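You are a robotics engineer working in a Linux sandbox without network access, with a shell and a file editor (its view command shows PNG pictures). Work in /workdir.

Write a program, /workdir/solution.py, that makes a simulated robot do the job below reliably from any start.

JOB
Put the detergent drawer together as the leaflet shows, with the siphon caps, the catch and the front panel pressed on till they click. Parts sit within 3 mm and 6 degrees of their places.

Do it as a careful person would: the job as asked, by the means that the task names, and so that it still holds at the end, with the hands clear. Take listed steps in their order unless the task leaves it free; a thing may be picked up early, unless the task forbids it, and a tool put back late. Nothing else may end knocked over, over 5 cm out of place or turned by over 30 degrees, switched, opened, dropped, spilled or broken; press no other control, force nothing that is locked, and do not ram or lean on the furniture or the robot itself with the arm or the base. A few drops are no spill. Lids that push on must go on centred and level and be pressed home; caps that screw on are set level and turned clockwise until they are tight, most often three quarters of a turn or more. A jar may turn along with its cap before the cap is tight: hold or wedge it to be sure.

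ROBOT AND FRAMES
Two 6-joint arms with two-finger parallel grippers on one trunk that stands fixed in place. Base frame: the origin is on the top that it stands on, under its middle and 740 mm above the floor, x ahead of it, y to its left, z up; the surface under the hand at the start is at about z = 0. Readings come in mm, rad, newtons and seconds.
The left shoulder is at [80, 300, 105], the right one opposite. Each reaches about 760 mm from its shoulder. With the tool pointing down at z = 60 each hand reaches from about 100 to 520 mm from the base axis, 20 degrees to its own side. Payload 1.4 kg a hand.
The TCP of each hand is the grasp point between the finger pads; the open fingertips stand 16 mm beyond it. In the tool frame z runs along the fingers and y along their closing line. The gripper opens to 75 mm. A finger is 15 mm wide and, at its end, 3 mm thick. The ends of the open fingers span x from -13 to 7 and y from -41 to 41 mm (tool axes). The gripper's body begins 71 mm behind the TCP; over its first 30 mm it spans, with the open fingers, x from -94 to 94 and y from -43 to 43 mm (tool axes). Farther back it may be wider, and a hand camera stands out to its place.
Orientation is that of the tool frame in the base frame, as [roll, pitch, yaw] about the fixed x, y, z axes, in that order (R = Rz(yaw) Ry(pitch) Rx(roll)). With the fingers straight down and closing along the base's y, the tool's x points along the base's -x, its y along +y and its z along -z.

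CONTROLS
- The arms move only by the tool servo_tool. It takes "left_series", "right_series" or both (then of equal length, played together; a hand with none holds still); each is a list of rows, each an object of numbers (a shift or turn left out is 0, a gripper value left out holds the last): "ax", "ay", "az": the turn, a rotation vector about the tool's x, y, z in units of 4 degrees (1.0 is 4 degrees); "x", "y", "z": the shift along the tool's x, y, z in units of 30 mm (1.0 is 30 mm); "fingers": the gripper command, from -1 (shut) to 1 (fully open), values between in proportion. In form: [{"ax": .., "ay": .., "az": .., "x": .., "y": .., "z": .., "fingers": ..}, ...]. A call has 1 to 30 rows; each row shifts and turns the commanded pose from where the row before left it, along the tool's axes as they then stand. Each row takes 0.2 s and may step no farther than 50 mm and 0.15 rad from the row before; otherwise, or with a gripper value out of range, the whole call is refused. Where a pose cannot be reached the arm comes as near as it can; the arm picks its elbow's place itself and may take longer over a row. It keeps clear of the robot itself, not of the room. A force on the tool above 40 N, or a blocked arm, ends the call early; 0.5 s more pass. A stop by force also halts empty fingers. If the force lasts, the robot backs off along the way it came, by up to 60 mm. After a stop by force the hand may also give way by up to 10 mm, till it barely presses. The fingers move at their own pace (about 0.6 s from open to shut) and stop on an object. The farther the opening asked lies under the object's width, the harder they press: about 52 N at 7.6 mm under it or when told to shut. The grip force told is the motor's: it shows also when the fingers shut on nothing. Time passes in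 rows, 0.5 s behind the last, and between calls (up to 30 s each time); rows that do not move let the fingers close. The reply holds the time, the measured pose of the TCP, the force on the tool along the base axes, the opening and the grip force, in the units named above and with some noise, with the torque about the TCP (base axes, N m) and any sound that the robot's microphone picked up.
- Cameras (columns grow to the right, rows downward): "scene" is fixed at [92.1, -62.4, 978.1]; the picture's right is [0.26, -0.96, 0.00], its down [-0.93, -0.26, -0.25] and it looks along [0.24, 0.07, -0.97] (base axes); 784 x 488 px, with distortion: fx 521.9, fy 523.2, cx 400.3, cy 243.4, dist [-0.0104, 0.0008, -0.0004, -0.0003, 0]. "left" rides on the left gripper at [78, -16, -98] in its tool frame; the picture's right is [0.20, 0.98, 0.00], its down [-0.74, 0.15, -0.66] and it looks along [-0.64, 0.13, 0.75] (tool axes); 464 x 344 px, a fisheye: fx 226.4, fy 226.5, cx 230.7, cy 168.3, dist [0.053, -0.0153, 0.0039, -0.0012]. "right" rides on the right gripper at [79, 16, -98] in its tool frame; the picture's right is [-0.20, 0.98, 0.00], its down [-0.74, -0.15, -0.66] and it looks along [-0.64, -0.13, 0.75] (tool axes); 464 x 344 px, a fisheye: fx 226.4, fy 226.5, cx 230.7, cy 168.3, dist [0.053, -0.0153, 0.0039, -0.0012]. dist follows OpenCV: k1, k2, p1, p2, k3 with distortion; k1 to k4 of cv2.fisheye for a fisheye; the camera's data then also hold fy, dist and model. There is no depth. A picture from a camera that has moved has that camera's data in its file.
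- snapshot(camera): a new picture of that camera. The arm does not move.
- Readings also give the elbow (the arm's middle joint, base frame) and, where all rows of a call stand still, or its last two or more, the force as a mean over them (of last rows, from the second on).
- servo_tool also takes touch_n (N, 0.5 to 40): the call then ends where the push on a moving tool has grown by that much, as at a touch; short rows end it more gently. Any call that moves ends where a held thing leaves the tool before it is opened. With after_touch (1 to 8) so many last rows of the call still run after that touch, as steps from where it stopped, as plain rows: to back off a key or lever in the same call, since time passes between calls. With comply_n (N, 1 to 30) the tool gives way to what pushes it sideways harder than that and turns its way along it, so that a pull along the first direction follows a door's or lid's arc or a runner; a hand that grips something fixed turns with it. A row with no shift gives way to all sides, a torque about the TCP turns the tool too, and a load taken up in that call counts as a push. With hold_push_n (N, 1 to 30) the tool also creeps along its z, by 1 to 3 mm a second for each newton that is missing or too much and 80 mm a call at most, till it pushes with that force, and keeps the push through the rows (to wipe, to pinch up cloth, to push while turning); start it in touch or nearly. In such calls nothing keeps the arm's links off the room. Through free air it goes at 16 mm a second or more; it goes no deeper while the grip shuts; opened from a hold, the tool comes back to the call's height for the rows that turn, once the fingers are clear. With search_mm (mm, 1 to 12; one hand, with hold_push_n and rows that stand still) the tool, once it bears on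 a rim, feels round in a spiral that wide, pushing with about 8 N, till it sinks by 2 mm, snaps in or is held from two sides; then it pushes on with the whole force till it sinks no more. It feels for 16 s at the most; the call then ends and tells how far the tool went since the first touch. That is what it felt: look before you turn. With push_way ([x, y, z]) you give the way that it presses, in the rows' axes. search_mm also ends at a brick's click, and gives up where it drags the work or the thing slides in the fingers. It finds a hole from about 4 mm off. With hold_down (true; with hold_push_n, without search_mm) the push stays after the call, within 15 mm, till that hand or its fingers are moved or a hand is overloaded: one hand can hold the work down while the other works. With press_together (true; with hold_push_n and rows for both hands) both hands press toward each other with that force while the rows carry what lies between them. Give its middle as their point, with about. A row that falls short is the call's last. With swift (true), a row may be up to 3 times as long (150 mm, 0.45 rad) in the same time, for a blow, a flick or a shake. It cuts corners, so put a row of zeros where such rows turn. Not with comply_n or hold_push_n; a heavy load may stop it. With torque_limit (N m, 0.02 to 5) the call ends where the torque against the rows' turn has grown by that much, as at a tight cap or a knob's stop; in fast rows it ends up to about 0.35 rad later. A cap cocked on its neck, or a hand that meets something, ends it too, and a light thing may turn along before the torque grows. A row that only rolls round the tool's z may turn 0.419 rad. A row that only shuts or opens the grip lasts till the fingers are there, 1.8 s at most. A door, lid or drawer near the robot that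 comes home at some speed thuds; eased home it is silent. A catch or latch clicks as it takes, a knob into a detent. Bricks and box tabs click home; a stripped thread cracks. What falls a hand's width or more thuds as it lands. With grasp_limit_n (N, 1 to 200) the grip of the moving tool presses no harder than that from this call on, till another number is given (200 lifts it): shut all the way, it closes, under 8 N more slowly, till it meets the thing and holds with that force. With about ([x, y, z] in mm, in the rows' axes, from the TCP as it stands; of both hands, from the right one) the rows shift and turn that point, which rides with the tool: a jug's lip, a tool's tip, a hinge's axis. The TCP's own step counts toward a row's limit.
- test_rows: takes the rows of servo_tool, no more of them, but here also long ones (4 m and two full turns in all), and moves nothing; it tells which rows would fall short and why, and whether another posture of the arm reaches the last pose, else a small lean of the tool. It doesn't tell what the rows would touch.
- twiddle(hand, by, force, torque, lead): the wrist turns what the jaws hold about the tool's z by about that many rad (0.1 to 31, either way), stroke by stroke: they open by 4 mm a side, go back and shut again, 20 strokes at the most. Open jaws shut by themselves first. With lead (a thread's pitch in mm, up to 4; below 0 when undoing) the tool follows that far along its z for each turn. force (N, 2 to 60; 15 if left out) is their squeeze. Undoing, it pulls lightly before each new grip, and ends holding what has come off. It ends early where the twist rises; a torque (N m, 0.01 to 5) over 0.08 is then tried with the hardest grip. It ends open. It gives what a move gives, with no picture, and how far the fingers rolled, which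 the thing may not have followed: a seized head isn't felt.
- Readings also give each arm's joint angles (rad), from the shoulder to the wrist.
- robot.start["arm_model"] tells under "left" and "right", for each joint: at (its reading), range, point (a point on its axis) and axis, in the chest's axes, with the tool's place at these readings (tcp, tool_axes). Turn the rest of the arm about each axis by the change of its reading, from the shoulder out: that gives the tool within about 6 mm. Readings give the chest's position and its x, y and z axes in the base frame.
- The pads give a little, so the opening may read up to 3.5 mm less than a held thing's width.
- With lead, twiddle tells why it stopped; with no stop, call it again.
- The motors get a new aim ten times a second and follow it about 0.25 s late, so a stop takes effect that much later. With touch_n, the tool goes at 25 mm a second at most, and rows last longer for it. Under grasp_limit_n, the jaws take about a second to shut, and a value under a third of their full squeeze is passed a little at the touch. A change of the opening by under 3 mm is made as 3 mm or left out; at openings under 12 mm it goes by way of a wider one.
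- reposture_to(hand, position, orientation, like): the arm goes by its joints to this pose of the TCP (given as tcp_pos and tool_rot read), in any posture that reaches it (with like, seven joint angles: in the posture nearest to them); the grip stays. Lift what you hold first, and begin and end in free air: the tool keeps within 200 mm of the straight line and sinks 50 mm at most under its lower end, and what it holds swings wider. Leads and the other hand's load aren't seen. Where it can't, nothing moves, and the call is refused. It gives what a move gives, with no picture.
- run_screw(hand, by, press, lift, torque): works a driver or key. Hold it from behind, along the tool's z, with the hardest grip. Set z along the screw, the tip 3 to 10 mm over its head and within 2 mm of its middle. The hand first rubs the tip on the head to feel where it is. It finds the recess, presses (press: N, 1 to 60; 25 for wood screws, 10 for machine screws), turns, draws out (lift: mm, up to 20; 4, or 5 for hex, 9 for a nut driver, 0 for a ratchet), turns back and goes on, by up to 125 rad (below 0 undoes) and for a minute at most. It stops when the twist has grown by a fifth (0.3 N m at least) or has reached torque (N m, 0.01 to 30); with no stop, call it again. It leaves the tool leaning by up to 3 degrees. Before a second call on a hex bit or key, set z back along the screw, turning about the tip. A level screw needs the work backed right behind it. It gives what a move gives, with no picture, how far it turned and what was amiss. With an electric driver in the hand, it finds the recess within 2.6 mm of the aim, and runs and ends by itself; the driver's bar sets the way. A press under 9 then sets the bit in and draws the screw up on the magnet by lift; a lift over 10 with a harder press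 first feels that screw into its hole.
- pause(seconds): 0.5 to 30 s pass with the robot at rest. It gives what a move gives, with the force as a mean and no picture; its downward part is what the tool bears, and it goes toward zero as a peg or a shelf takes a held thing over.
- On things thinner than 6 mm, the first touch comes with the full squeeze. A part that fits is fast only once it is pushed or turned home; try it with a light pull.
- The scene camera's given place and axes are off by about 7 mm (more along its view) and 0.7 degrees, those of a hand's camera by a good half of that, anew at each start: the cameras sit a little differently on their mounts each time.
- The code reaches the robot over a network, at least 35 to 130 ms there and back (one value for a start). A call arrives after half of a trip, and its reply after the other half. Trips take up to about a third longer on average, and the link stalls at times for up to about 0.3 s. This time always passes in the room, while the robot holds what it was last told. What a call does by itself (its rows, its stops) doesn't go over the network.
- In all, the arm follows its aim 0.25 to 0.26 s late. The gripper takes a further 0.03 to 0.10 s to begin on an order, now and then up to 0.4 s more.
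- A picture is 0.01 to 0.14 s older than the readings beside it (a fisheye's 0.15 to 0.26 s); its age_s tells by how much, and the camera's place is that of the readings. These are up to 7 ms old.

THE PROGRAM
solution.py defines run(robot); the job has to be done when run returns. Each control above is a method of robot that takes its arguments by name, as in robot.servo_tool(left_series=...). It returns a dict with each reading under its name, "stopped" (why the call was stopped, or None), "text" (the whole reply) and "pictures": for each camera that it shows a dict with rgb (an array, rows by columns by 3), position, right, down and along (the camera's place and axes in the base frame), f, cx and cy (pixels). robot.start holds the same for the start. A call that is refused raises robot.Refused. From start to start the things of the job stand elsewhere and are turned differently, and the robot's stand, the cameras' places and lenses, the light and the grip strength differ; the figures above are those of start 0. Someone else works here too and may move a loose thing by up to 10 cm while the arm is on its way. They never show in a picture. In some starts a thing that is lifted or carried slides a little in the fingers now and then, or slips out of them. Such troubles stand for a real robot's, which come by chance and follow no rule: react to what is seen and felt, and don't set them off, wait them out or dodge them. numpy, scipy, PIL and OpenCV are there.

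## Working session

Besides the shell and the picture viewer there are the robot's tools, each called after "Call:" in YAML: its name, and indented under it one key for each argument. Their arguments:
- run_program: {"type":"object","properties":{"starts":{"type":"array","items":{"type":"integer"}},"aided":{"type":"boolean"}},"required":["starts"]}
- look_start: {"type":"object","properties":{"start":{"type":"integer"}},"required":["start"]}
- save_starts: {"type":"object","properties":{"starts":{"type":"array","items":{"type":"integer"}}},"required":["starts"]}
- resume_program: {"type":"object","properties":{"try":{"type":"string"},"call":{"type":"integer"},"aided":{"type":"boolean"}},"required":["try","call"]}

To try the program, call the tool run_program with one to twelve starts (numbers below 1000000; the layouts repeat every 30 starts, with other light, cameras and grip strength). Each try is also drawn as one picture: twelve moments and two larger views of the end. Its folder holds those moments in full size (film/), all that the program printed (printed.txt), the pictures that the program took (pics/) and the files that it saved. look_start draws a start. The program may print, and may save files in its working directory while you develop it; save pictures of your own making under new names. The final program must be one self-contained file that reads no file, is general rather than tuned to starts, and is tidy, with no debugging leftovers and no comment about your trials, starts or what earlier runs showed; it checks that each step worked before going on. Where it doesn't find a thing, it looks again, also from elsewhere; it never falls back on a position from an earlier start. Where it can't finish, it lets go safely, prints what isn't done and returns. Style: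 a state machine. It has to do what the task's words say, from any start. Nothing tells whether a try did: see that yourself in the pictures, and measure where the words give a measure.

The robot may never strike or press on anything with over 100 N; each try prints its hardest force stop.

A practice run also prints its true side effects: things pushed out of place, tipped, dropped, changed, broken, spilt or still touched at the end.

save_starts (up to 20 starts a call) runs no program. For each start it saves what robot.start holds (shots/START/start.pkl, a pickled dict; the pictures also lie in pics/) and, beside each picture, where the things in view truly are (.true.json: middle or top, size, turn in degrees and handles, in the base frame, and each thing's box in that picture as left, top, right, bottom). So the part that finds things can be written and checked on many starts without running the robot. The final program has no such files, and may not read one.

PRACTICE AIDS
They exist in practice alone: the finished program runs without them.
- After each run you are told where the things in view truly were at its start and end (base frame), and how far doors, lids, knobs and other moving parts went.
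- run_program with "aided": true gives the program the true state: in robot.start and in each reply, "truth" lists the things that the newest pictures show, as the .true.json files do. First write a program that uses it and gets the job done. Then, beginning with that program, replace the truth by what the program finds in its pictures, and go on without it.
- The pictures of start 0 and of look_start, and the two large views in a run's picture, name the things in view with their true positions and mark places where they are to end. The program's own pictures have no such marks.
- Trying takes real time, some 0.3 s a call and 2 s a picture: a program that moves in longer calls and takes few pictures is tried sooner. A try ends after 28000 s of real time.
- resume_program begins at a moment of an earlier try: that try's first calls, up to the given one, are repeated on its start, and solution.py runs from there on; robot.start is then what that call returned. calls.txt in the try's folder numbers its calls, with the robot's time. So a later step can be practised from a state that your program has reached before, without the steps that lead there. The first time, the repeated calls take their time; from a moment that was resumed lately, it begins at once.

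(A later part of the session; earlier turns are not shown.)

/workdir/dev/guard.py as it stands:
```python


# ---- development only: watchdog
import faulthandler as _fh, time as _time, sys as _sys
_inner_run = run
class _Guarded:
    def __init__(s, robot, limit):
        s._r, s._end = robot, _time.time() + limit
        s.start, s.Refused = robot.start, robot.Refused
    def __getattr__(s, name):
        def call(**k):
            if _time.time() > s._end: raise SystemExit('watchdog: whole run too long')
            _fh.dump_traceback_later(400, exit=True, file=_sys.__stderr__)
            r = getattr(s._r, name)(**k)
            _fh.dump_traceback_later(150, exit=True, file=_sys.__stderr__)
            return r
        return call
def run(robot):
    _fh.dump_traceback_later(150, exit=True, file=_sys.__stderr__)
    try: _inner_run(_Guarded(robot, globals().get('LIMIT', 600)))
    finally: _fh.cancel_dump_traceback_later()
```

Call:
run_program:
  starts: [384,385,386,387,388,389,391,392,393,394,395,396]

```text
start 384: the program ran to its end; ended at 666 s after 344 calls; force stops 0; side effects: none; picture: runs/062_start384/film.png
truly, at the start (base frame, mm): detergent drawer middle [308.0, -7.0, 23.0], turned -85.0 degrees; softener cup middle [192.0, -214.0, 28.0], turned 11.0 degrees; bleach cup middle [542.0, 180.0, 28.0], turned -18.0 degrees; tablet basket middle [398.0, 329.0, 28.0], turned -175.0 degrees; liquid gate middle [398.0, -310.0, 37.0], turned -90.0 degrees; siphon cap middle [255.0, -332.0, 14.0], turned -150.0 degrees; siphon cap middle [495.0, -163.0, 34.0], turned -90.0 degrees; release catch middle [265.0, -165.0, 14.0], turned -77.0 degrees; drawer front panel middle [365.0, 193.0, 15.0], turned -170.0 degrees;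 detergent drawer leaflet middle [704.0, -52.0, 133.0], turned -89.0 degrees
truly, at the end (base frame, mm): detergent drawer middle [311.0, -5.0, 23.0], turned -85.0 degrees; softener cup middle [253.0, -47.0, 32.0], turned -85.0 degrees; bleach cup middle [341.0, -39.0, 32.0], turned -84.0 degrees; tablet basket middle [233.0, 17.0, 32.0], turned -84.0 degrees; liquid gate middle [374.0, 31.0, 35.0], turned -85.0 degrees; siphon cap middle [341.0, -39.0, 43.0], turned 153.0 degrees; siphon cap middle [253.0, -47.0, 43.0], turned 69.0 degrees; release catch middle [406.0, -33.0, 48.0], turned -85.0 degrees; drawer front panel middle [187.0, -17.0, 36.0], turned -84.0 degrees

start 385: the program ran to its end; ended at 665 s after 342 calls; force stops 0; side effects: none; picture: runs/062_start385/film.png
truly, at the start (base frame, mm): detergent drawer middle [352.0, -15.0, 23.0], turned -90.0 degrees; softener cup middle [182.0, -195.0, 28.0], turned -122.0 degrees; bleach cup middle [401.0, 247.0, 28.0], turned 40.0 degrees; tablet basket middle [490.0, 123.0, 28.0], turned -66.0 degrees; liquid gate middle [398.0, -310.0, 37.0], turned -90.0 degrees; siphon cap middle [290.0, -192.0, 34.0], turned -69.0 degrees; siphon cap middle [534.0, -119.0, 34.0], turned -86.0 degrees; release catch middle [423.0, -145.0, 10.0], turned -116.0 degrees; drawer front panel middle [230.0, 155.0, 15.0], turned -31.0 degrees; detergent drawer leaflet middle [686.0, -7.0, 133.0], turned -90.0 degrees
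truly, at the end (base frame, mm): detergent drawer middle [359.0, -18.0, 23.0], turned -90.0 degrees; softener cup middle [297.0, -54.0, 32.0], turned -90.0 degrees; bleach cup middle [386.0, -54.0, 32.0], turned 90.0 degrees; tablet basket middle [282.0, 12.0, 32.0], turned -90.0 degrees; liquid gate middle [424.0, 11.0, 35.0], turned -90.0 degrees; siphon cap middle [386.0, -54.0, 43.0], turned 172.0 degrees; siphon cap middle [297.0, -54.0, 43.0], turned -63.0 degrees; release catch middle [451.0, -54.0, 48.0], turned -91.0 degrees; drawer front panel middle [233.0, -18.0, 36.0], turned -90.0 degrees

start 386: the program ran to its end; ended at 763 s after 411 calls; force stops 0; side effects: none; picture: runs/062_start386/film.png
truly, at the start (base frame, mm): detergent drawer middle [247.0, 81.0, 23.0], turned -89.0 degrees; softener cup middle [254.0, -50.0, 28.0], turned 120.0 degrees; bleach cup middle [243.0, 465.0, 28.0], turned -148.0 degrees; tablet basket middle [482.0, 272.0, 28.0], turned 149.0 degrees; liquid gate middle [348.0, -210.0, 37.0], turned -90.0 degrees; siphon cap middle [255.0, -168.0, 14.0], turned -37.0 degrees; siphon cap middle [482.0, -18.0, 14.0], turned 69.0 degrees; release catch middle [352.0, -74.0, 14.0], turned -103.0 degrees; drawer front panel middle [335.0, 287.0, 15.0], turned 32.0 degrees; detergent drawer leaflet middle [642.0, 179.0, 133.0], turned -93.0 degrees
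truly, at the end (base frame, mm): detergent drawer middle [248.0, 74.0, 23.0], turned -90.0 degrees; softener cup middle [186.0, 38.0, 32.0], turned -90.0 degrees; bleach cup middle [274.0, 38.0, 32.0], turned 90.0 degrees; tablet basket middle [171.0, 104.0, 32.0], turned 90.0 degrees; liquid gate middle [314.0, 104.0, 35.0], turned -90.0 degrees; siphon cap middle [186.0, 38.0, 43.0], turned -18.0 degrees; siphon cap middle [274.0, 38.0, 43.0], turned 75.0 degrees; release catch middle [340.0, 38.0, 48.0], turned -88.0 degrees; drawer front panel middle [123.0, 74.0, 36.0], turned -89.0 degrees
halted: left arm: stopped in row 6 (left hand): the held thing left the tool; the commanded pose is now the measured one

start 387: the program ran to its end; ended at 829 s after 459 calls; force stops 0; side effects: none; picture: runs/062_start387/film.png
truly, at the start (base frame, mm): detergent drawer middle [360.0, 0.0, 23.0], turned -90.0 degrees; softener cup middle [182.0, -138.0, 28.0], turned -100.0 degrees; bleach cup middle [463.0, 207.0, 28.0], turned 106.0 degrees; tablet basket middle [564.0, 325.0, 28.0], turned -90.0 degrees; liquid gate middle [398.0, -310.0, 37.0], turned -90.0 degrees; siphon cap middle [276.0, -193.0, 34.0], turned -100.0 degrees; siphon cap middle [360.0, -235.0, 14.0], turned -174.0 degrees; release catch middle [371.0, -125.0, 10.0], turned -90.0 degrees; drawer front panel middle [286.0, 171.0, 15.0], turned -14.0 degrees; detergent drawer leaflet middle [617.0, -96.0, 133.0], turned -93.0 degrees
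truly, at the end (base frame, mm): detergent drawer middle [363.0, 11.0, 23.0], turned -89.0 degrees; softener cup middle [302.0, -26.0, 32.0], turned -89.0 degrees; bleach cup middle [391.0, -25.0, 32.0], turned 91.0 degrees; tablet basket middle [287.0, 39.0, 32.0], turned -89.0 degrees; liquid gate middle [428.0, 42.0, 35.0], turned -89.0 degrees; siphon cap middle [302.0, -26.0, 43.0], turned 42.0 degrees; siphon cap middle [391.0, -25.0, 43.0], turned 162.0 degrees; release catch middle [456.0, -24.0, 48.0], turned -89.0 degrees; drawer front panel middle [238.0, 8.0, 36.0], turned -89.0 degrees

start 388: the program ran to its end; ended at 897 s after 463 calls; force stops 0; side effects: none; picture: runs/062_start388/film.png
truly, at the start (base frame, mm): detergent drawer middle [369.0, 101.0, 23.0], turned -89.0 degrees; softener cup middle [204.0, -209.0, 28.0], turned 126.0 degrees; bleach cup middle [490.0, -39.0, 28.0], turned -122.0 degrees; tablet basket middle [350.0, 423.0, 28.0], turned 80.0 degrees; liquid gate middle [398.0, -210.0, 37.0], turned -90.0 degrees; siphon cap middle [323.0, -72.0, 34.0], turned -114.0 degrees; siphon cap middle [527.0, -138.0, 14.0], turned -88.0 degrees; release catch middle [402.0, -66.0, 14.0], turned -74.0 degrees; drawer front panel middle [225.0, 272.0, 15.0], turned -1.0 degrees; detergent drawer leaflet middle [709.0, 30.0, 133.0], turned -89.0 degrees
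truly, at the end (base frame, mm): detergent drawer middle [373.0, 99.0, 23.0], turned -89.0 degrees; softener cup middle [313.0, 61.0, 32.0], turned -89.0 degrees; bleach cup middle [401.0, 63.0, 32.0], turned -89.0 degrees; tablet basket middle [296.0, 127.0, 32.0], turned -89.0 degrees; liquid gate middle [437.0, 130.0, 35.0], turned -89.0 degrees; siphon cap middle [313.0, 61.0, 43.0], turned -113.0 degrees; siphon cap middle [401.0, 63.0, 43.0], turned -175.0 degrees; release catch middle [466.0, 64.0, 48.0], turned -89.0 degrees; drawer front panel middle [247.0, 96.0, 36.0], turned -89.0 degrees

start 389: the program ran to its end; ended at 603 s after 330 calls; force stops 0; side effects: none; picture: runs/062_start389/film.png
truly, at the start (base frame, mm): detergent drawer middle [353.0, -11.0, 23.0], turned -88.0 degrees; softener cup middle [164.0, -338.0, 28.0], turned 90.0 degrees; bleach cup middle [253.0, 266.0, 28.0], turned -123.0 degrees; tablet basket middle [363.0, 248.0, 28.0], turned -125.0 degrees; liquid gate middle [398.0, -310.0, 37.0], turned -90.0 degrees; siphon cap middle [198.0, -240.0, 34.0], turned -114.0 degrees; siphon cap middle [464.0, -161.0, 34.0], turned -65.0 degrees; release catch middle [372.0, -180.0, 14.0], turned -73.0 degrees; drawer front panel middle [269.0, 121.0, 15.0], turned 4.0 degrees; detergent drawer leaflet middle [619.0, -76.0, 133.0], turned -84.0 degrees
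truly, at the end (base frame, mm): detergent drawer middle [359.0, -15.0, 23.0], turned -88.0 degrees; softener cup middle [299.0, -52.0, 32.0], turned -88.0 degrees; bleach cup middle [387.0, -50.0, 32.0], turned 92.0 degrees; tablet basket middle [282.0, 12.0, 32.0], turned 92.0 degrees; liquid gate middle [424.0, 17.0, 35.0], turned 92.0 degrees; siphon cap middle [387.0, -50.0, 43.0], turned -83.0 degrees; siphon cap middle [299.0, -52.0, 43.0], turned -48.0 degrees; release catch middle [452.0, -48.0, 48.0], turned 93.0 degrees; drawer front panel middle [234.0, -19.0, 36.0], turned -88.0 degrees

start 391: the program ran to its end; ended at 960 s after 502 calls; force stops 1, the hardest at 40 N; side effects: none; picture: runs/062_start391/film.png
truly, at the start (base frame, mm): detergent drawer middle [372.0, 3.0, 23.0], turned -93.0 degrees; softener cup middle [132.0, -94.0, 28.0], turned 139.0 degrees; bleach cup middle [442.0, 161.0, 28.0], turned -57.0 degrees; tablet basket middle [549.0, 34.0, 28.0], turned 9.0 degrees; liquid gate middle [398.0, -310.0, 37.0], turned -90.0 degrees; siphon cap middle [333.0, -229.0, 14.0], turned 23.0 degrees; siphon cap middle [541.0, -116.0, 14.0], turned 125.0 degrees; release catch middle [335.0, -110.0, 14.0], turned -61.0 degrees; drawer front panel middle [304.0, 233.0, 15.0], turned 94.0 degrees; detergent drawer leaflet middle [708.0, 37.0, 133.0], turned -88.0 degrees
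truly, at the end (base frame, mm): detergent drawer middle [378.0, -1.0, 23.0], turned -93.0 degrees; softener cup middle [315.0, -35.0, 32.0], turned 87.0 degrees; bleach cup middle [402.0, -39.0, 32.0], turned -93.0 degrees; tablet basket middle [304.0, 32.0, 32.0], turned -93.0 degrees; liquid gate middle [445.0, 25.0, 35.0], turned 86.0 degrees; siphon cap middle [402.0, -39.0, 43.0], turned -61.0 degrees; siphon cap middle [315.0, -35.0, 43.0], turned 132.0 degrees; release catch middle [468.0, -43.0, 48.0], turned -92.0 degrees; drawer front panel middle [253.0, 5.0, 36.0], turned -94.0 degrees
halted: left arm: stopped in row 2 (left hand): the force on the tool passed its limit at 40 N (the readings are from after the stop); the commanded pose is now the measured one

start 392: the program ran to its end; ended at 801 s after 447 calls; force stops 0; side effects: none; picture: runs/062_start392/film.png
truly, at the start (base frame, mm): detergent drawer middle [342.0, 124.0, 23.0], turned -90.0 degrees; softener cup middle [526.0, 73.0, 28.0], turned -152.0 degrees; bleach cup middle [358.0, 366.0, 28.0], turned -31.0 degrees; tablet basket middle [486.0, 383.0, 28.0], turned 35.0 degrees; liquid gate middle [398.0, -160.0, 37.0], turned -90.0 degrees; siphon cap middle [434.0, -57.0, 14.0], turned 10.0 degrees; release catch middle [424.0, 6.0, 10.0], turned 12.0 degrees; drawer front panel middle [224.0, 270.0, 15.0], turned -2.0 degrees; detergent drawer leaflet middle [696.0, 153.0, 133.0], turned -92.0 degrees
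truly, at the end (base frame, mm): detergent drawer middle [343.0, 122.0, 23.0], turned -92.0 degrees; softener cup middle [281.0, 88.0, 32.0], turned -92.0 degrees; bleach cup middle [369.0, 85.0, 32.0], turned -92.0 degrees; tablet basket middle [267.0, 154.0, 32.0], turned 88.0 degrees; liquid gate middle [409.0, 149.0, 35.0], turned -92.0 degrees; siphon cap middle [369.0, 85.0, 43.0], turned -151.0 degrees; siphon cap middle [281.0, 88.0, 43.0], turned -150.0 degrees; release catch middle [434.0, 83.0, 48.0], turned 89.0 degrees; drawer front panel middle [218.0, 125.0, 36.0], turned -92.0 degrees

start 393: the program ran to its end; ended at 810 s after 445 calls; force stops 0; side effects: none; picture: runs/062_start393/film.png
truly, at the start (base frame, mm): detergent drawer middle [310.0, 14.0, 23.0], turned -71.0 degrees; softener cup middle [300.0, -149.0, 28.0], turned 117.0 degrees; bleach cup middle [341.0, 259.0, 28.0], turned -72.0 degrees; tablet basket middle [531.0, 207.0, 28.0], turned -55.0 degrees; liquid gate middle [398.0, -310.0, 37.0], turned -90.0 degrees; siphon cap middle [160.0, -153.0, 14.0], turned -93.0 degrees; siphon cap middle [529.0, -91.0, 14.0], turned 30.0 degrees; release catch middle [527.0, -4.0, 14.0], turned -83.0 degrees; drawer front panel middle [246.0, 224.0, 15.0], turned 92.0 degrees; detergent drawer leaflet middle [712.0, -42.0, 133.0], turned -90.0 degrees
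truly, at the end (base frame, mm): detergent drawer middle [317.0, 13.0, 23.0], turned -72.0 degrees; softener cup middle [270.0, -42.0, 32.0], turned 108.0 degrees; bleach cup middle [353.0, -13.0, 32.0], turned -72.0 degrees; tablet basket middle [234.0, 17.0, 32.0], turned -71.0 degrees; liquid gate middle [369.0, 62.0, 35.0], turned 108.0 degrees; siphon cap middle [270.0, -42.0, 43.0], turned 105.0 degrees; siphon cap middle [353.0, -13.0, 43.0], turned -69.0 degrees; release catch middle [416.0, 7.0, 48.0], turned -72.0 degrees; drawer front panel middle [198.0, -27.0, 36.0], turned -72.0 degrees
halted: left arm: stopped in row 8 (left hand): the held thing left the tool; the commanded pose is now the measured one

start 394: the program ran to its end; ended at 742 s after 422 calls; force stops 0; side effects: none; picture: runs/062_start394/film.png
truly, at the start (base frame, mm): detergent drawer middle [347.0, 60.0, 23.0], turned -98.0 degrees; softener cup middle [161.0, -123.0, 28.0], turned -139.0 degrees; bleach cup middle [464.0, 238.0, 28.0], turned -18.0 degrees; tablet basket middle [556.0, 384.0, 28.0], turned -63.0 degrees; liquid gate middle [398.0, -210.0, 37.0], turned -90.0 degrees; siphon cap middle [323.0, -177.0, 14.0], turned -158.0 degrees; siphon cap middle [463.0, -141.0, 34.0], turned -79.0 degrees; release catch middle [510.0, -20.0, 10.0], turned -162.0 degrees; drawer front panel middle [266.0, 211.0, 15.0], turned 6.0 degrees; detergent drawer leaflet middle [670.0, 53.0, 133.0], turned -83.0 degrees
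truly, at the end (base frame, mm): detergent drawer middle [351.0, 64.0, 23.0], turned -97.0 degrees; softener cup middle [286.0, 36.0, 32.0], turned -98.0 degrees; bleach cup middle [373.0, 26.0, 32.0], turned -97.0 degrees; tablet basket middle [280.0, 103.0, 32.0], turned -97.0 degrees; liquid gate middle [420.0, 86.0, 35.0], turned -97.0 degrees; siphon cap middle [286.0, 36.0, 43.0], turned -141.0 degrees; siphon cap middle [373.0, 26.0, 43.0], turned -53.0 degrees; release catch middle [438.0, 17.0, 48.0], turned -98.0 degrees; drawer front panel middle [227.0, 81.0, 36.0], turned -97.0 degrees
halted: right arm: stopped in row 3 (right hand): the arm was blocked; the commanded pose is now the measured one

start 395: the program ran to its end; ended at 663 s after 370 calls; force stops 0; side effects: none; picture: runs/062_start395/film.png
truly, at the start (base frame, mm): detergent drawer middle [282.0, 110.0, 23.0], turned -90.0 degrees; softener cup middle [127.0, -23.0, 28.0], turned -55.0 degrees; bleach cup middle [338.0, 489.0, 28.0], turned 89.0 degrees; tablet basket middle [423.0, 389.0, 28.0], turned -176.0 degrees; liquid gate middle [348.0, -210.0, 37.0], turned -90.0 degrees; siphon cap middle [159.0, -104.0, 34.0], turned -115.0 degrees; siphon cap middle [276.0, -112.0, 34.0], turned -58.0 degrees; release catch middle [332.0, -90.0, 14.0], turned -70.0 degrees; drawer front panel middle [321.0, 316.0, 15.0], turned 75.0 degrees; detergent drawer leaflet middle [588.0, 32.0, 133.0], turned -85.0 degrees
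truly, at the end (base frame, mm): detergent drawer middle [287.0, 108.0, 23.0], turned -90.0 degrees; softener cup middle [227.0, 72.0, 32.0], turned 90.0 degrees; bleach cup middle [314.0, 73.0, 32.0], turned -90.0 degrees; tablet basket middle [210.0, 138.0, 32.0], turned -90.0 degrees; liquid gate middle [353.0, 138.0, 35.0], turned -90.0 degrees; siphon cap middle [227.0, 72.0, 43.0], turned 53.0 degrees; siphon cap middle [314.0, 73.0, 43.0], turned -37.0 degrees; release catch middle [380.0, 73.0, 48.0], turned 88.0 degrees; drawer front panel middle [162.0, 108.0, 36.0], turned -90.0 degrees

start 396: the program ran to its end; ended at 645 s after 350 calls; force stops 0; side effects: none; picture: runs/062_start396/film.png
truly, at the start (base frame, mm): detergent drawer middle [330.0, 193.0, 23.0], turned -99.0 degrees; softener cup middle [543.0, -14.0, 28.0], turned -118.0 degrees; bleach cup middle [393.0, 356.0, 28.0], turned -177.0 degrees; tablet basket middle [546.0, 416.0, 28.0], turned 98.0 degrees; liquid gate middle [398.0, -110.0, 37.0], turned -90.0 degrees; siphon cap middle [272.0, 34.0, 34.0], turned -69.0 degrees; siphon cap middle [541.0, 114.0, 14.0], turned -121.0 degrees; release catch middle [384.0, 28.0, 14.0], turned -99.0 degrees; drawer front panel middle [296.0, 456.0, 36.0], turned -103.0 degrees; detergent drawer leaflet middle [710.0, 165.0, 133.0], turned -91.0 degrees
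truly, at the end (base frame, mm): detergent drawer middle [337.0, 189.0, 23.0], turned -98.0 degrees; softener cup middle [271.0, 163.0, 32.0], turned -99.0 degrees; bleach cup middle [358.0, 150.0, 32.0], turned -98.0 degrees; tablet basket middle [266.0, 230.0, 32.0], turned 81.0 degrees; liquid gate middle [405.0, 209.0, 35.0], turned -98.0 degrees; siphon cap middle [358.0, 150.0, 43.0], turned 123.0 degrees; siphon cap middle [271.0, 163.0, 43.0], turned 22.0 degrees; release catch middle [423.0, 140.0, 48.0], turned 81.0 degrees; drawer front panel middle [213.0, 208.0, 36.0], turned -99.0 degrees
```

```bash
cd /workdir; cat dev/measure.py; cat dev/catchend.py; for s in 384 385 386 387 388 389 391 392 393 394 395 396; do echo "== $s"; cat runs/062_start$s/printed.txt; done
```

```text
"""measure.py: reads lines 'start: drawer x y z t; soft ...' (nine things in the tool's order) from stdin"""
import sys,numpy as np
names=['soft','bleach','basket','gate','capA','capB','catch','panel']
homes={'soft':(36.5,-61.5,32),'bleach':(36.5,26.7,32),'basket':(-29.5,-76.5,32),'gate':(-29.5,65.3,35),'catch':(36.45,92.2,48),'panel':(0,-125.9,36)}
for l in sys.stdin:
    if not l.strip(): continue
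    s,r=l.split(':'); v=np.array([[float(x) for x in p.split()] for p in r.split(';')])
    a=np.radians(v[0,3]); R=np.array([[np.cos(a),-np.sin(a)],[np.sin(a),np.cos(a)]])
    out=[];worst=0;wt=0
    for n,p in zip(names,v[1:]):
        loc=np.r_[R.T@(p[:2]-v[0,:2]),p[2]]
        if n.startswith('cap'):
            e=min(np.linalg.norm(np.r_[p[:2]-c[:2],p[2]-43]) for c in v[1:3]); t=0
        else:
            e=np.linalg.norm(loc-homes[n]); t=(p[3]-v[0,3]+(180 if n=='panel' else 90))%(360 if n=='panel' else 180)-(180 if n=='panel' else 90)
        out.append('%s %.1f/%d'%(n,e,t)); worst=max(worst,e); wt=max(wt,abs(t))
    print(s,'worst %.1f mm %d deg |'%(worst,wt),' '.join(out))
"""catchend.py batch 'start x y; ...': crops of the seated catch from late hand pictures"""
from cam import *
import glob,sys
ims=[]
for item in sys.argv[2].split(';'):
    s,x,y=map(int,item.split()); d=glob.glob('/workdir/runs/%s_start%d'%(sys.argv[1],s))[0]
    js=sorted(glob.glob(d+'/pics/*t.json')); rows=[]; P=np.array([x,y,61.])
    for j in js[int(len(js)*0.55):]:
        cam=json.load(open(j)); r=np.array(cam['position'])-P; dist=np.linalg.norm(r)
        if -r@np.array(cam['along'])/dist>0.75 and dist<260: rows.append((r[2]/dist**2,j,cam))
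    rows.sort(key=lambda r:-r[0]); got=[]
    for _,j,cam in rows[:40]:
        cam['rgb']=cv2.imread(j[:-4]+'png'); im=warp(cam,P+[40,40,0],[0,-1,0],[-1,0,0],80,80,0.5)
        b,g,r=im.astype(float).transpose(2,0,1); m=(r>1.35*g)&(g>1.35*b)&(r>60)
        if m.sum()>1500:
            cy,cx=np.argwhere(m).mean(0); im=warp(cam,P+[40-cy*.5+25,40-cx*.5+25,0],[0,-1,0],[-1,0,0],50,50,0.3125)
            got.append((cv2.Laplacian(cv2.GaussianBlur(im[50:110,50:110,2],(0,0),2).astype(np.float32),-1).std()*(m.sum()>2000),im))
    got=[g[1] for g in got[:6:3]]; got+=[np.zeros((160,160,3),np.uint8)]*(2-len(got))
    im=np.hstack(got); cv2.putText(im,str(s),(2,18),0,.6,(0,0,255),2); ims.append(im)
ims+=[ims[0]*0]*(-len(ims)%4)
cv2.imwrite('/workdir/view/a.png',np.vstack([np.hstack(ims[i:i+4]) for i in range(0,len(ims),4)]))
== 384
== 385
== 386
halted: left arm: stopped in row 6 (left hand): the held thing left the tool; the commanded pose is now the measured one
== 387
== 388
== 389
== 391
halted: left arm: stopped in row 2 (left hand): the force on the tool passed its limit at 40 N (the readings are from after the stop); the commanded pose is now the measured one
== 392
== 393
halted: left arm: stopped in row 8 (left hand): the held thing left the tool; the commanded pose is now the measured one
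== 394
halted: right arm: stopped in row 3 (right hand): the arm was blocked; the commanded pose is now the measured one
== 395
== 396
```

```bash
cd /workdir; python3 dev/measure.py <<E
384: 311 -5 23 -85; 253 -47 32 -85; 341 -39 32 -84; 233 17 32 -84; 374 31 35 -85; 341 -39 43 153; 253 -47 43 69; 406 -33 48 -85; 187 -17 36 -84
385: 359 -18 23 -90; 297 -54 32 -90; 386 -54 32 90; 282 12 32 -90; 424 11 35 -90; 386 -54 43 0; 297 -54 43 0; 451 -54 48 -91; 233 -18 36 -90
386: 248 74 23 -90; 186 38 32 -90; 274 38 32 90; 171 104 32 90; 314 104 35 -90; 186 38 43 0; 274 38 43 0; 340 38 48 -88; 123 74 36 -89
387: 363 11 23 -89; 302 -26 32 -89; 391 -25 32 91; 287 39 32 -89; 428 42 35 -89; 302 -26 43 0; 391 -25 43 0; 456 -24 48 -89; 238 8 36 -89
388: 373 99 23 -89; 313 61 32 -89; 401 63 32 -89; 296 127 32 -89; 437 130 35 -89; 313 61 43 0; 401 63 43 0; 466 64 48 -89; 247 96 36 -89
389: 359 -15 23 -88; 299 -52 32 -88; 387 -50 32 92; 282 12 32 92; 424 17 35 92; 387 -50 43 0; 299 -52 43 0; 452 -48 48 93; 234 -19 36 -88
391: 378 -1 23 -93; 315 -35 32 87; 402 -39 32 -93; 304 32 32 -93; 445 25 35 86; 402 -39 43 0; 315 -35 43 0; 468 -43 48 -92; 253 5 36 -94
392: 343 122 23 -92; 281 88 32 -92; 369 85 32 -92; 267 154 32 88; 409 149 35 -92; 369 85 43 0; 281 88 43 0; 434 83 48 89; 218 125 36 -92
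393: 317 13 23 -72; 270 -42 32 108; 353 -13 32 -72; 234 17 32 -71; 369 62 35 108; 270 -42 43 0; 353 -13 43 0; 416 7 48 -72; 198 -27 36 -72
394: 351 64 23 -97; 286 36 32 -98; 373 26 32 -97; 280 103 32 -97; 420 86 35 -97; 286 36 43 0; 373 26 43 0; 438 17 48 -98; 227 81 36 -97
395: 287 108 23 -90; 227 72 32 90; 314 73 32 -90; 210 138 32 -90; 353 138 35 -90; 227 72 43 0; 314 73 43 0; 380 73 48 88; 162 108 36 -90
396: 337 189 23 -98; 271 163 32 -99; 358 150 32 -98; 266 230 32 81; 405 209 35 -98; 358 150 43 0; 271 163 43 0; 423 140 48 81; 213 208 36 -99
E
cd dev; python3 catchend.py 062 '384 406 -33; 385 451 -54; 386 340 38; 387 456 -24; 388 466 64; 389 452 -48; 391 468 -43; 392 434 83; 393 416 7; 394 438 17; 395 380 73; 396 423 140'
```

```text
384 worst 1.8 mm 1 deg | soft 0.3/0 bleach 0.2/1 basket 1.1/1 gate 1.1/0 capA 0.0/0 capB 0.0/0 catch 0.3/0 panel 1.8/1
385 worst 0.7 mm 1 deg | soft 0.7/0 bleach 0.6/0 basket 0.7/0 gate 0.6/0 capA 0.0/0 capB 0.0/0 catch 0.5/-1 panel 0.1/0
386 worst 0.9 mm 2 deg | soft 0.7/0 bleach 0.9/0 basket 0.7/0 gate 0.9/0 capA 0.0/0 capB 0.0/0 catch 0.5/2 panel 0.9/1
387 worst 1.2 mm 0 deg | soft 0.6/0 bleach 0.7/0 basket 1.0/0 gate 0.4/0 capA 0.0/0 capB 0.0/0 catch 0.2/0 panel 1.2/0
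388 worst 1.0 mm 0 deg | soft 1.0/0 bleach 0.7/0 basket 0.2/0 gate 0.9/0 capA 0.0/0 capB 0.0/0 catch 0.2/0 panel 0.8/0
389 worst 1.6 mm 1 deg | soft 1.6/0 bleach 0.5/0 basket 0.5/0 gate 0.8/0 capA 0.0/0 capB 0.0/0 catch 0.5/1 panel 0.9/0
391 worst 1.0 mm 1 deg | soft 0.8/0 bleach 0.8/0 basket 1.0/0 gate 0.2/-1 capA 0.0/0 capB 0.0/0 catch 0.8/1 panel 0.9/-1
392 worst 1.6 mm 1 deg | soft 0.8/0 bleach 0.7/0 basket 0.6/0 gate 0.4/0 capA 0.0/0 capB 0.0/0 catch 0.7/1 panel 1.6/0
393 worst 1.3 mm 1 deg | soft 1.3/0 bleach 0.8/0 basket 1.2/1 gate 1.2/0 capA 0.0/0 capB 0.0/0 catch 0.2/0 panel 1.3/0
394 worst 1.9 mm 1 deg | soft 0.9/-1 bleach 1.5/0 basket 1.4/0 gate 0.9/0 capA 0.0/0 capB 0.0/0 catch 0.4/-1 panel 1.9/0
395 worst 1.7 mm 2 deg | soft 1.6/0 bleach 1.5/0 basket 0.7/0 gate 0.9/0 capA 0.0/0 capB 0.0/0 catch 1.7/-2 panel 0.9/0
396 worst 1.6 mm 1 deg | soft 1.6/-1 bleach 0.9/0 basket 1.3/-1 gate 0.8/0 capA 0.0/0 capB 0.0/0 catch 0.2/-1 panel 1.6/-1
```

View /workdir/view/a.png

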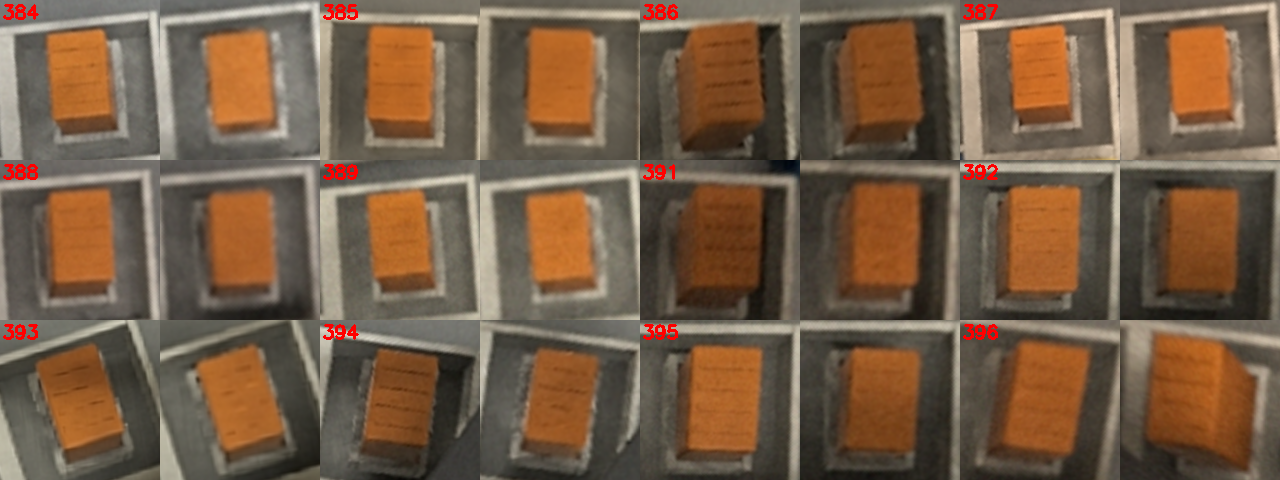

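View /workdir/runs/062_start391/film.png

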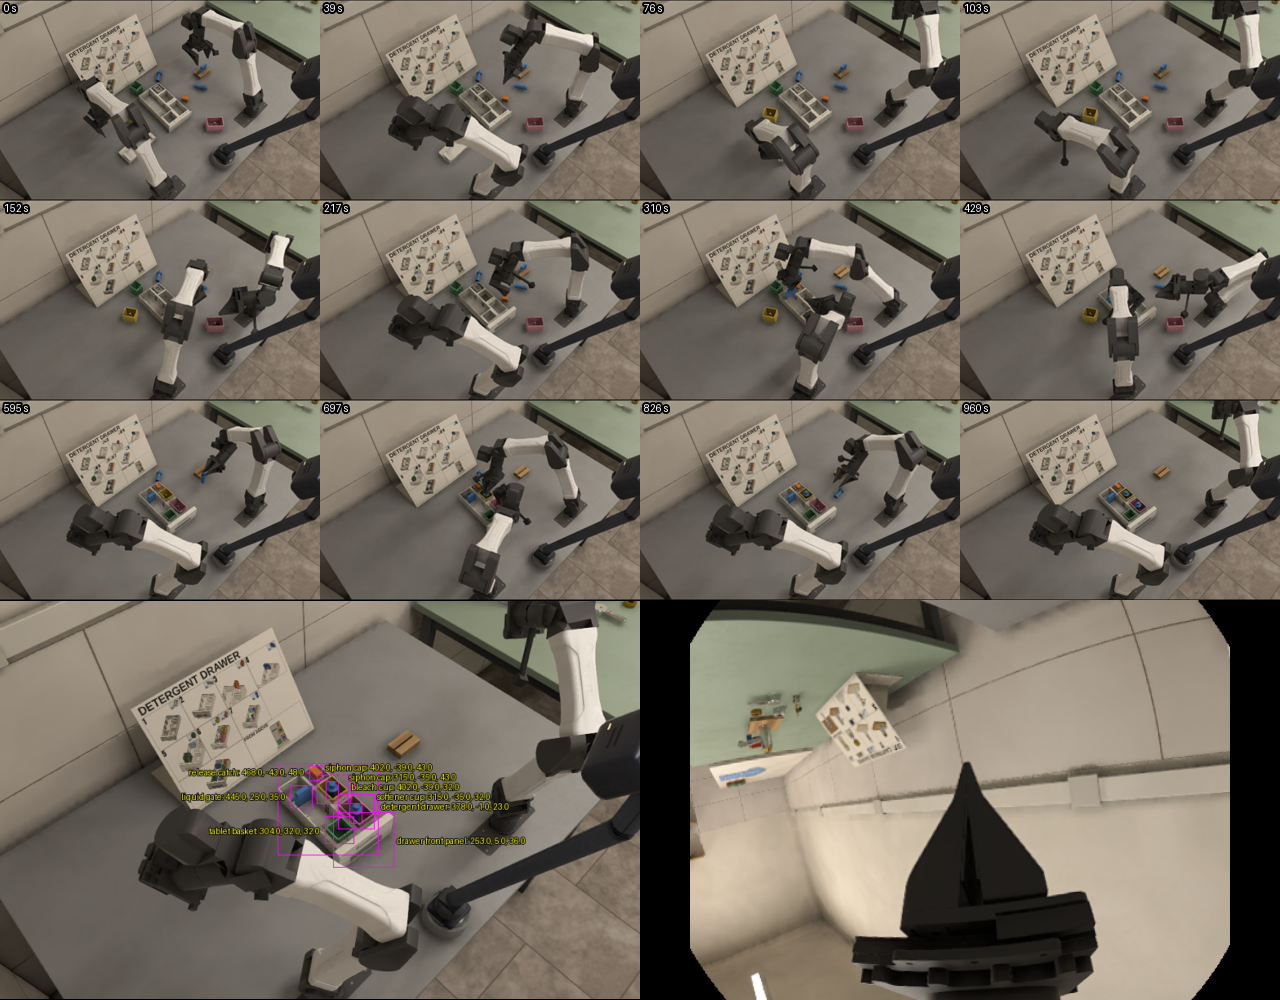

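```bash
cd /workdir; ls runs/062_start391 | head; grep -n -i -E "stop|block|force" runs/062_start391/calls.txt | head; grep -n -i -E "stop|block" runs/062_start394/calls.txt | head; head -5 runs/062_start391/calls.txt; cat dev/build.sh; cat dev/st.sh; cat dev/t.sh
```

```text
calls.txt
film
film.png
pics
printed.txt
solution.py
1 6.6 s servo_tool
2 12.8 s servo_tool
3 12.9 s snapshot
4 22.5 s snapshot
5 24.9 s snapshot
#!/bin/bash
# build.sh [extra python lines]: development build
cd /workdir; cat src/*.py > solution.py; echo -e "\n$1\n" >> solution.py; cat dev/trace.py dev/guard.py >> solution.py; python3 -m py_compile solution.py
#!/bin/bash
# st.sh run from to: states only
awk -F'[][ ]' -v a=$2 -v b=$3 '$2>=a && $2<=b' runs/$1/trace.txt | grep -vE "off |glide|truth|  look|servo|repos|ribbing" | sed -E 's/ cpu [0-9]+//; s/^\[([0-9]+) [0-9]+s\]/\1/; s/ sd \[[^]]*\]//' | cut -c1-110 | paste -sd'|' | cut -c1-${4:-4000}
#!/bin/bash
# t.sh run from to [exclude]: short trace
dev/tr.sh $1 $2 $3 "${4:-look|truth}" 400 | sed -E 's/ sd \[[^]]*\]//; s/ lead \[[^]]*\]//; s/ inhand $//; s/^\[([0-9]+) [0-9]+s\]/\1/; s/servo //; s/ rows / /; s/; the commanded.*//; s/, the hardest at.*//; s/, / /g; s/\[ /[/g' | cut -c1-${5:-170}
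```

```bash
cd /workdir; cat src/b_arm.py src/e_motion.py
```

```text
# ---------------------------------------------------------------- the arms

HANDS = ("left", "right")
SIDE = {"left": 1, "right": -1}
LOWEST = np.array([-2.58, -1.536, 0.42, -1.536, 0.035, -2.059])
HIGHEST = np.array([3.02, 2.059, 3.054, 1.536, 3.107, 2.059])
SHOULDER, UPPER_ARM, WRIST = 20.0, 264.0, 74.0
FOREARM = np.array([-60.0, 0, 245])
TOOL = np.array([44.5, 0, 165.7])
PAD = np.array([-2.0, 0, 8])
BALL = 42.0
OPEN = 75
PARKED = np.array([0, -0.35, 1.25, 1.25, 1.57, 0])


def foot(hand):
    return np.array([60.0, 300 * SIDE[hand], 105])


def rolls(axis, angles):
    """Rotation matrices about one coordinate axis."""
    i, j = (axis + 1) % 3, (axis + 2) % 3
    R = np.zeros(np.shape(angles) + (3, 3))
    R[..., axis, axis] = 1
    R[..., i, i] = R[..., j, j] = np.cos(angles)
    R[..., j, i] = np.sin(angles)
    R[..., i, j] = -R[..., j, i]
    return R


def chain(hand, q):
    """Tool poses for joint angles, with the places of shoulder, elbow, forearm's end and wrist."""
    s = SIDE[hand]
    R = rolls(2, -s * q[..., 0])
    places = [foot(hand) + R[..., 0] * SHOULDER]
    for j, link in ((1, UPPER_ARM * EZ), (2, FOREARM), (3, WRIST * EZ)):
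        R = R @ rolls(1, q[..., j])
        places.append(places[-1] + R @ link)
    T = np.zeros(q.shape[:-1] + (4, 4))
    T[..., :3, :3] = R @ rolls(0, -s * (q[..., 4] - np.pi / 2)) @ rolls(2, -s * q[..., 5])
    T[..., :3, 3] = places[-1] + T[..., :3, :3] @ TOOL
    T[..., 3, 3] = 1
    return T, places


def forward(hand, q):
    return chain(hand, q)[0]


def inverse(hand, T):
    """Joint angles for tool poses; out of range where a pose is too far."""
    s = SIDE[hand]
    wrist = T[..., :3, 3] - T[..., :3, :3] @ TOOL - foot(hand)
    bearing = np.arctan2(wrist[..., 1], wrist[..., 0])
    M = rolls(2, -bearing) @ T[..., :3, :3]
    pitch = np.arctan2(M[..., 0, 2], M[..., 2, 2]) % (2 * np.pi)
    out = np.hypot(wrist[..., 0], wrist[..., 1]) - SHOULDER - WRIST * np.sin(pitch)
    up = wrist[..., 2] - WRIST * np.cos(pitch)
    lower = np.linalg.norm(FOREARM)
    cosine = (out ** 2 + up ** 2 - UPPER_ARM ** 2 - lower ** 2) / (2 * UPPER_ARM * lower)
    bend = np.arccos(np.clip(cosine, -1, 1))
    shoulder = np.arctan2(out, up) - np.arctan2(lower * np.sin(bend), UPPER_ARM + lower * np.cos(bend))
    elbow = bend + np.arctan2(-FOREARM[0], FOREARM[2])
    return np.stack([-s * bearing, shoulder, elbow, pitch - shoulder - elbow,
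                     np.pi / 2 + s * np.arcsin(np.clip(M[..., 1, 2], -1, 1)),
                     -s * np.arctan2(M[..., 1, 0], M[..., 1, 1])], -1)


def leeway(q):
    """How far the joints are from their stops."""
    return np.minimum(q - LOWEST, HIGHEST - q).min(-1)


def in_range(q):
    """The nearest joint angles that the arm can have; beyond its reach it stays stretched toward the goal."""
    overstretch = np.maximum(LOWEST[2] + 0.01 - np.asarray(q)[..., 2:3], 0)
    return np.clip(q + overstretch * [0, -0.49, 1, -0.51, 0, 0], LOWEST + 0.01, HIGHEST - 0.01)


def jacobian(hand, q):
    """Motion of the tool, in its own axes, for each joint."""
    back = inv(forward(hand, q))
    return np.array([offset(back @ T) for T in forward(hand, q + 1e-5 * np.eye(6))]).T / 1e-5


def drawn_mount(hand):
    """The hand camera in the tool frame, as built."""
    s = SIDE[hand]
    left, _, right = np.linalg.svd([[0.203 * s, -0.7386, -0.643], [0.9792, 0.153 * s, 0.1334 * s], [0, -0.6566, 0.7542]])
    return pose(left @ right, [78.6, -16.3 * s, -98.1])


# Corners of one finger: x, distance from its gripping face, z.
FINGER_END = np.array([(6.5, 0, 16), (-5.4, 0, 16), (6.5, 2.4, 16), (-5.4, 2.4, 16), (-19, 0, 0), (-19, 2.4, 0),
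                       (6.5, 0, -11.4), (6.5, 7.2, -11.4), (-26.9, 0, -11.4), (-26.9, 3.9, -11.4)])
FINGER_MIDDLE = np.vstack([FINGER_END[-4:], [(-48, 0, -42), (-48, 8, -42), (6.5, 19, -40), (6.5, 0, -40)]])
FINGER_ROOT = np.array([(-48, 0, -42), (-48, 8, -42), (6.5, 19, -40), (6.5, 0, -40), (-94, 0, -54), (-94, 8, -54),
                        (6.5, 0, -71), (6.5, 23, -71), (-94, 0, -71), (-94, 16, -71)])


def finger_solids(corners, width):
    return [Solid((corners + EY * width / 2) * [1, side, 1]) for side in (-1, 1)]


@functools.lru_cache(None)
def gripper(width):
    body = [box(-88, 7, -45, 45, -96, -69), drum(-166, 30, -96, 30, -TOOL[0])]
    return Shape([s for part in (FINGER_END, FINGER_MIDDLE, FINGER_ROOT) for s in finger_solids(part, width)] + body, 50)


@functools.lru_cache(None)
def finger_ends(width):
    return Shape(finger_solids(FINGER_END, width) + finger_solids(FINGER_MIDDLE, width), 2)


def along_edges(solids, step):
    return np.vstack([np.linspace(a, b, int(np.linalg.norm(b - a) / step) + 2) for s in solids for a, b, _, _ in s.edges])


def thinned(points, step):
    return points[np.unique((points / step).round(), axis=0, return_index=True)[1]]


@functools.lru_cache(None)
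def tip_points(width):
    """Points on the fingers' ends, which may come close to things."""
    points = thinned(along_edges(finger_solids(FINGER_END, width) + finger_solids(FINGER_MIDDLE, width), 3), 2.5)
    return points[(points[:, 2] > -24) & (np.abs(points[:, 2] + 11.4) > 1)]


@functools.lru_cache(None)
def body_points(hand, width):
    """Points on the rest of the gripper and on its camera."""
    fingers = thinned(along_edges(finger_solids(FINGER_MIDDLE, width) + finger_solids(FINGER_ROOT, width), 12), 10)
    plate = grid((-88, -64, -40, -16, 7), (-45, -22, 0, 22, 45), (-96, -71))
    camera = drawn_mount(hand)[:3, 3] + grid((-14, 2, 18), (-16, 0, 16), (-20, 14))
    stalk = np.linspace((0, 0, -105), drawn_mount(hand)[:3, 3] - 7 * EZ, 6)
    return np.vstack([fingers[fingers[:, 2] < -28], plate, camera, stalk])


def arm_balls(hand, q):
    """Middles of balls, BALL in radius, that cover the arm from its shoulder to the gripper's body."""
    T, (shoulder, elbow, forearm, wrist) = chain(hand, q)
    links = [(shoulder, elbow, 5), (elbow, forearm, 5), (forearm, wrist, 2), (wrist, wrist + 55 * T[..., :3, 2], 2)]
    motor = wrist + 60 * np.cross(rolls(2, -SIDE[hand] * q[..., 0])[..., 1], unit(forearm - wrist))
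    return np.stack([a + (b - a) * (i + 1) / n for a, b, n in links for i in range(n)] + [motor], -2)


def from_line(points, a, b):
    """For each set of points, its least distance from the line between two others."""
    a, along = a[..., None, :], (b - a)[..., None, :]
    share = np.clip(((points - a) * along).sum(-1) / (along * along).sum(-1), 0, 1)
    return np.linalg.norm(points - a - share[..., None] * along, axis=-1).min(-1)


def own_gap(hand, q):
    """Above zero where the hand keeps the distance that the robot demands from its own upper arm and its post."""
    T, (shoulder, elbow, _, _) = chain(hand, q)
    body = apply_each(T, body_points(hand, OPEN))
    return np.minimum(from_line(body, foot(hand) * [1, 1, 0], foot(hand)) - 64, from_line(body, shoulder, elbow) - 49)


def crowding(hand, q):
    """By how much postures come nearer to the trunk, the other shoulder or their own arm than the robot surely allows."""
    body, balls = apply_each(forward(hand, q), body_points(hand, OPEN)), arm_balls(hand, q)
    excess = [least - np.linalg.norm(points[..., :2] - place, axis=-1).min(-1)
              for points, place, least in ((balls, 0, 105), (body, 0, 55), (body, foot(hand)[:2] * [1, -1], 130))]
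    return np.max(excess + [28 - own_gap(hand, q)], axis=0).clip(0)


# ---------------------------------------------------------------- moving an arm

SAG = np.array([-1.5, -2.5, 10, -2.5, -1.5, -1.5]) / 1000  # rad by which the joints rest off their aim
PLAY = np.array([7.5, 25.5, 19.5, 12.5, 12.5, 12.5]) / 1000  # rad that friction keeps them short of it
RUN_UP = np.array([14, 16, 16, 14, 10, 12]) / 1000  # rad that take up the gears' slack
STIFFNESS = np.array([80, 80, 80, 10, 10, 10]) * 1000.0  # N mm per rad


class Halted(Exception):
    """An arm's move ended early, or has no way."""

    def __init__(self, arm, reason):
        super().__init__("%s arm: %s" % (arm.hand, reason))
        self.arm = arm


class FellShort(Halted):
    """The robot has kept an arm from its aim."""


def row_between(a, b):
    step = offset(inv(a) @ b) / np.r_[[30] * 3, [4 * DEG] * 3]
    return dict(zip(("x", "y", "z", "ax", "ay", "az"), step.tolist()))


def grip_row(width):
    return {"fingers": float(np.clip(width / 37.6 - 1, -1, 1))}


class Drive:
    """Moves an arm along joint paths, leading each joint by the play that its friction gives it."""

    def __init__(self, robot, hand):
        self.robot, self.hand, self.other = robot, hand, None
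        self.clicked = False
        self.read(robot.start)
        self.aim, self.aim_known = self.q.copy(), True
        self.lead, self.way, self.gain = -SAG, np.zeros(6), 1

    def read(self, reply):
        R = Rotation.from_euler("xyz", reply[self.hand + "_tool_rot"]).as_matrix()
        self.q = inverse(self.hand, pose(R, reply[self.hand + "_tcp_pos"]))
        self.posture = reply[self.hand + "_joint angles"]
        self.width, self.squeeze = reply[self.hand + "_gripper_width"], reply[self.hand + "_finger_force"]

    def take(self, reply):
        """Takes in the reply to a move of this arm. A stop sets the aims of both arms to where they are."""
        self.clicked |= bool(re.search("^heard:.*(snap|click)", reply["text"], re.MULTILINE))
        for arm in (self, self.other):
            arm.read(reply)
            if reply["stopped"]:
                arm.aim, arm.aim_known, arm.way = arm.q, True, np.zeros(6)

    def send(self, rows):
        for i in range(0, len(rows), 30):
            reply = self.robot.servo_tool(**{self.hand + "_series": rows[i:i + 30]})
            self.take(reply)
            if reply["stopped"]:
                raise Halted(self, reply["stopped"])
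            if re.search("out of reach|would meet", reply["text"]):
                self.aim, self.aim_known, self.way = self.q - SAG, False, np.zeros(6)
                raise FellShort(self, "it fell short")

    def play(self, aims, width=None, still=1):
        """Takes the aim through these joint angles, each in a row of its own or in several."""
        rows, aims = [], in_range(aims)
        for before, aim in zip([self.aim, *aims], aims):
            count, excess = int(np.abs(aim - before).max() / 0.13), 1.01
            while excess > 1:
                count = max(count + 1, int(count * excess))
                poses = forward(self.hand, np.linspace(before, aim, count + 1))
                steps = np.array([offset(inv(a) @ b) for a, b in zip(poses, poses[1:])])
                excess = max(np.linalg.norm(steps[:, :3], axis=1).max() / 45, np.linalg.norm(steps[:, 3:], axis=1).max() / 0.145)
            rows += [row_between(a, b) for a, b in zip(poses, poses[1:])]
        if width is not None:
            rows[0].update(grip_row(width))
        self.aim = aims[-1]
        self.send(rows + [{}] * still)

    def reset_aim(self):
        """In free air, makes the aim a known one again."""
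        T = forward(self.hand, self.q - SAG)
        try:
            reply = self.robot.reposture_to(hand=self.hand, position=T[:3, 3].tolist(), like=self.posture,
                                            orientation=Rotation.from_matrix(T[:3, :3]).as_euler("xyz").tolist())
        except self.robot.Refused:
            return
        self.aim, self.aim_known, self.lead = inverse(self.hand, T), True, -SAG
        self.take(reply)

    def follow(self, path, width=None, still=3):
        """Goes briskly through joint angles, taking up most of the play where a joint turns back."""
        aims, before = [], self.q
        for q in path:
            if np.abs(q - before).max() < 1e-9 and aims:
                continue
            way = np.where(np.abs(q - before) > 0.001, np.sign(q - before), self.way)
            if not aims and np.abs(q - before).max() < 0.05:
                aims.append(before + self.lead + way * PLAY * 0.8)
            self.lead = (self.lead + SAG) * np.exp(-np.linalg.norm(q - before) / 0.6) - SAG
            aims.append(q + self.lead + way * PLAY * 0.8)
            self.way, before = way, q
        self.gain = 0.8
        self.play(aims, width, still)

    def approach(self, q, run_up):
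        """Eases up to these angles over a run-up for each joint, and learns by how much the aim has to lead."""
        way = np.sign(run_up)
        self.play([q - run_up + self.lead - way * PLAY] * 2
                  + [q - share * run_up + self.lead + way * PLAY for share in (1, 0.6, 0.3, 0.1, 0)])
        excess = self.lead + SAG + self.gain * (q - self.q)
        self.lead = np.clip(excess, -0.04, 0.04) - SAG
        self.aim_known &= np.abs(excess).max() < 0.04
        self.way, self.gain = way, max(self.gain / (1 + self.gain), 0.35)

    def glide(self, path):
        """Goes on slowly through joint angles, each joint one way, turning back only those that have far to go."""
        way = np.where(np.abs(path[-1] - self.q) > 0.005, np.sign(path[-1] - self.q), self.way)
        turning = [self.q + self.lead + way * PLAY * 0.8] * bool((way != self.way).any())
        self.way = way
        self.play(turning + list(path + self.lead + way * PLAY))

    def creep(self, q):
        """Goes a little farther toward these angles, with the joints that need not turn back."""
        self.play([self.aim + np.where((q - self.q) * self.way > 0, q - self.q, 0)])

    def relax(self):
        """Stops pushing on anything."""
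        self.way = np.zeros(6)
        self.play([(self.aim + self.q - SAG) / 2, self.q - SAG])

    def bending(self, point, force):
        """How far the aim has to lie ahead for this force, in the tool's axes, at this point of the tool."""
        return jacobian(self.hand, self.q).T @ np.r_[force, np.cross(point, force)] / STIFFNESS

    def fingers(self, width):
        self.send([grip_row(width), {}])
```

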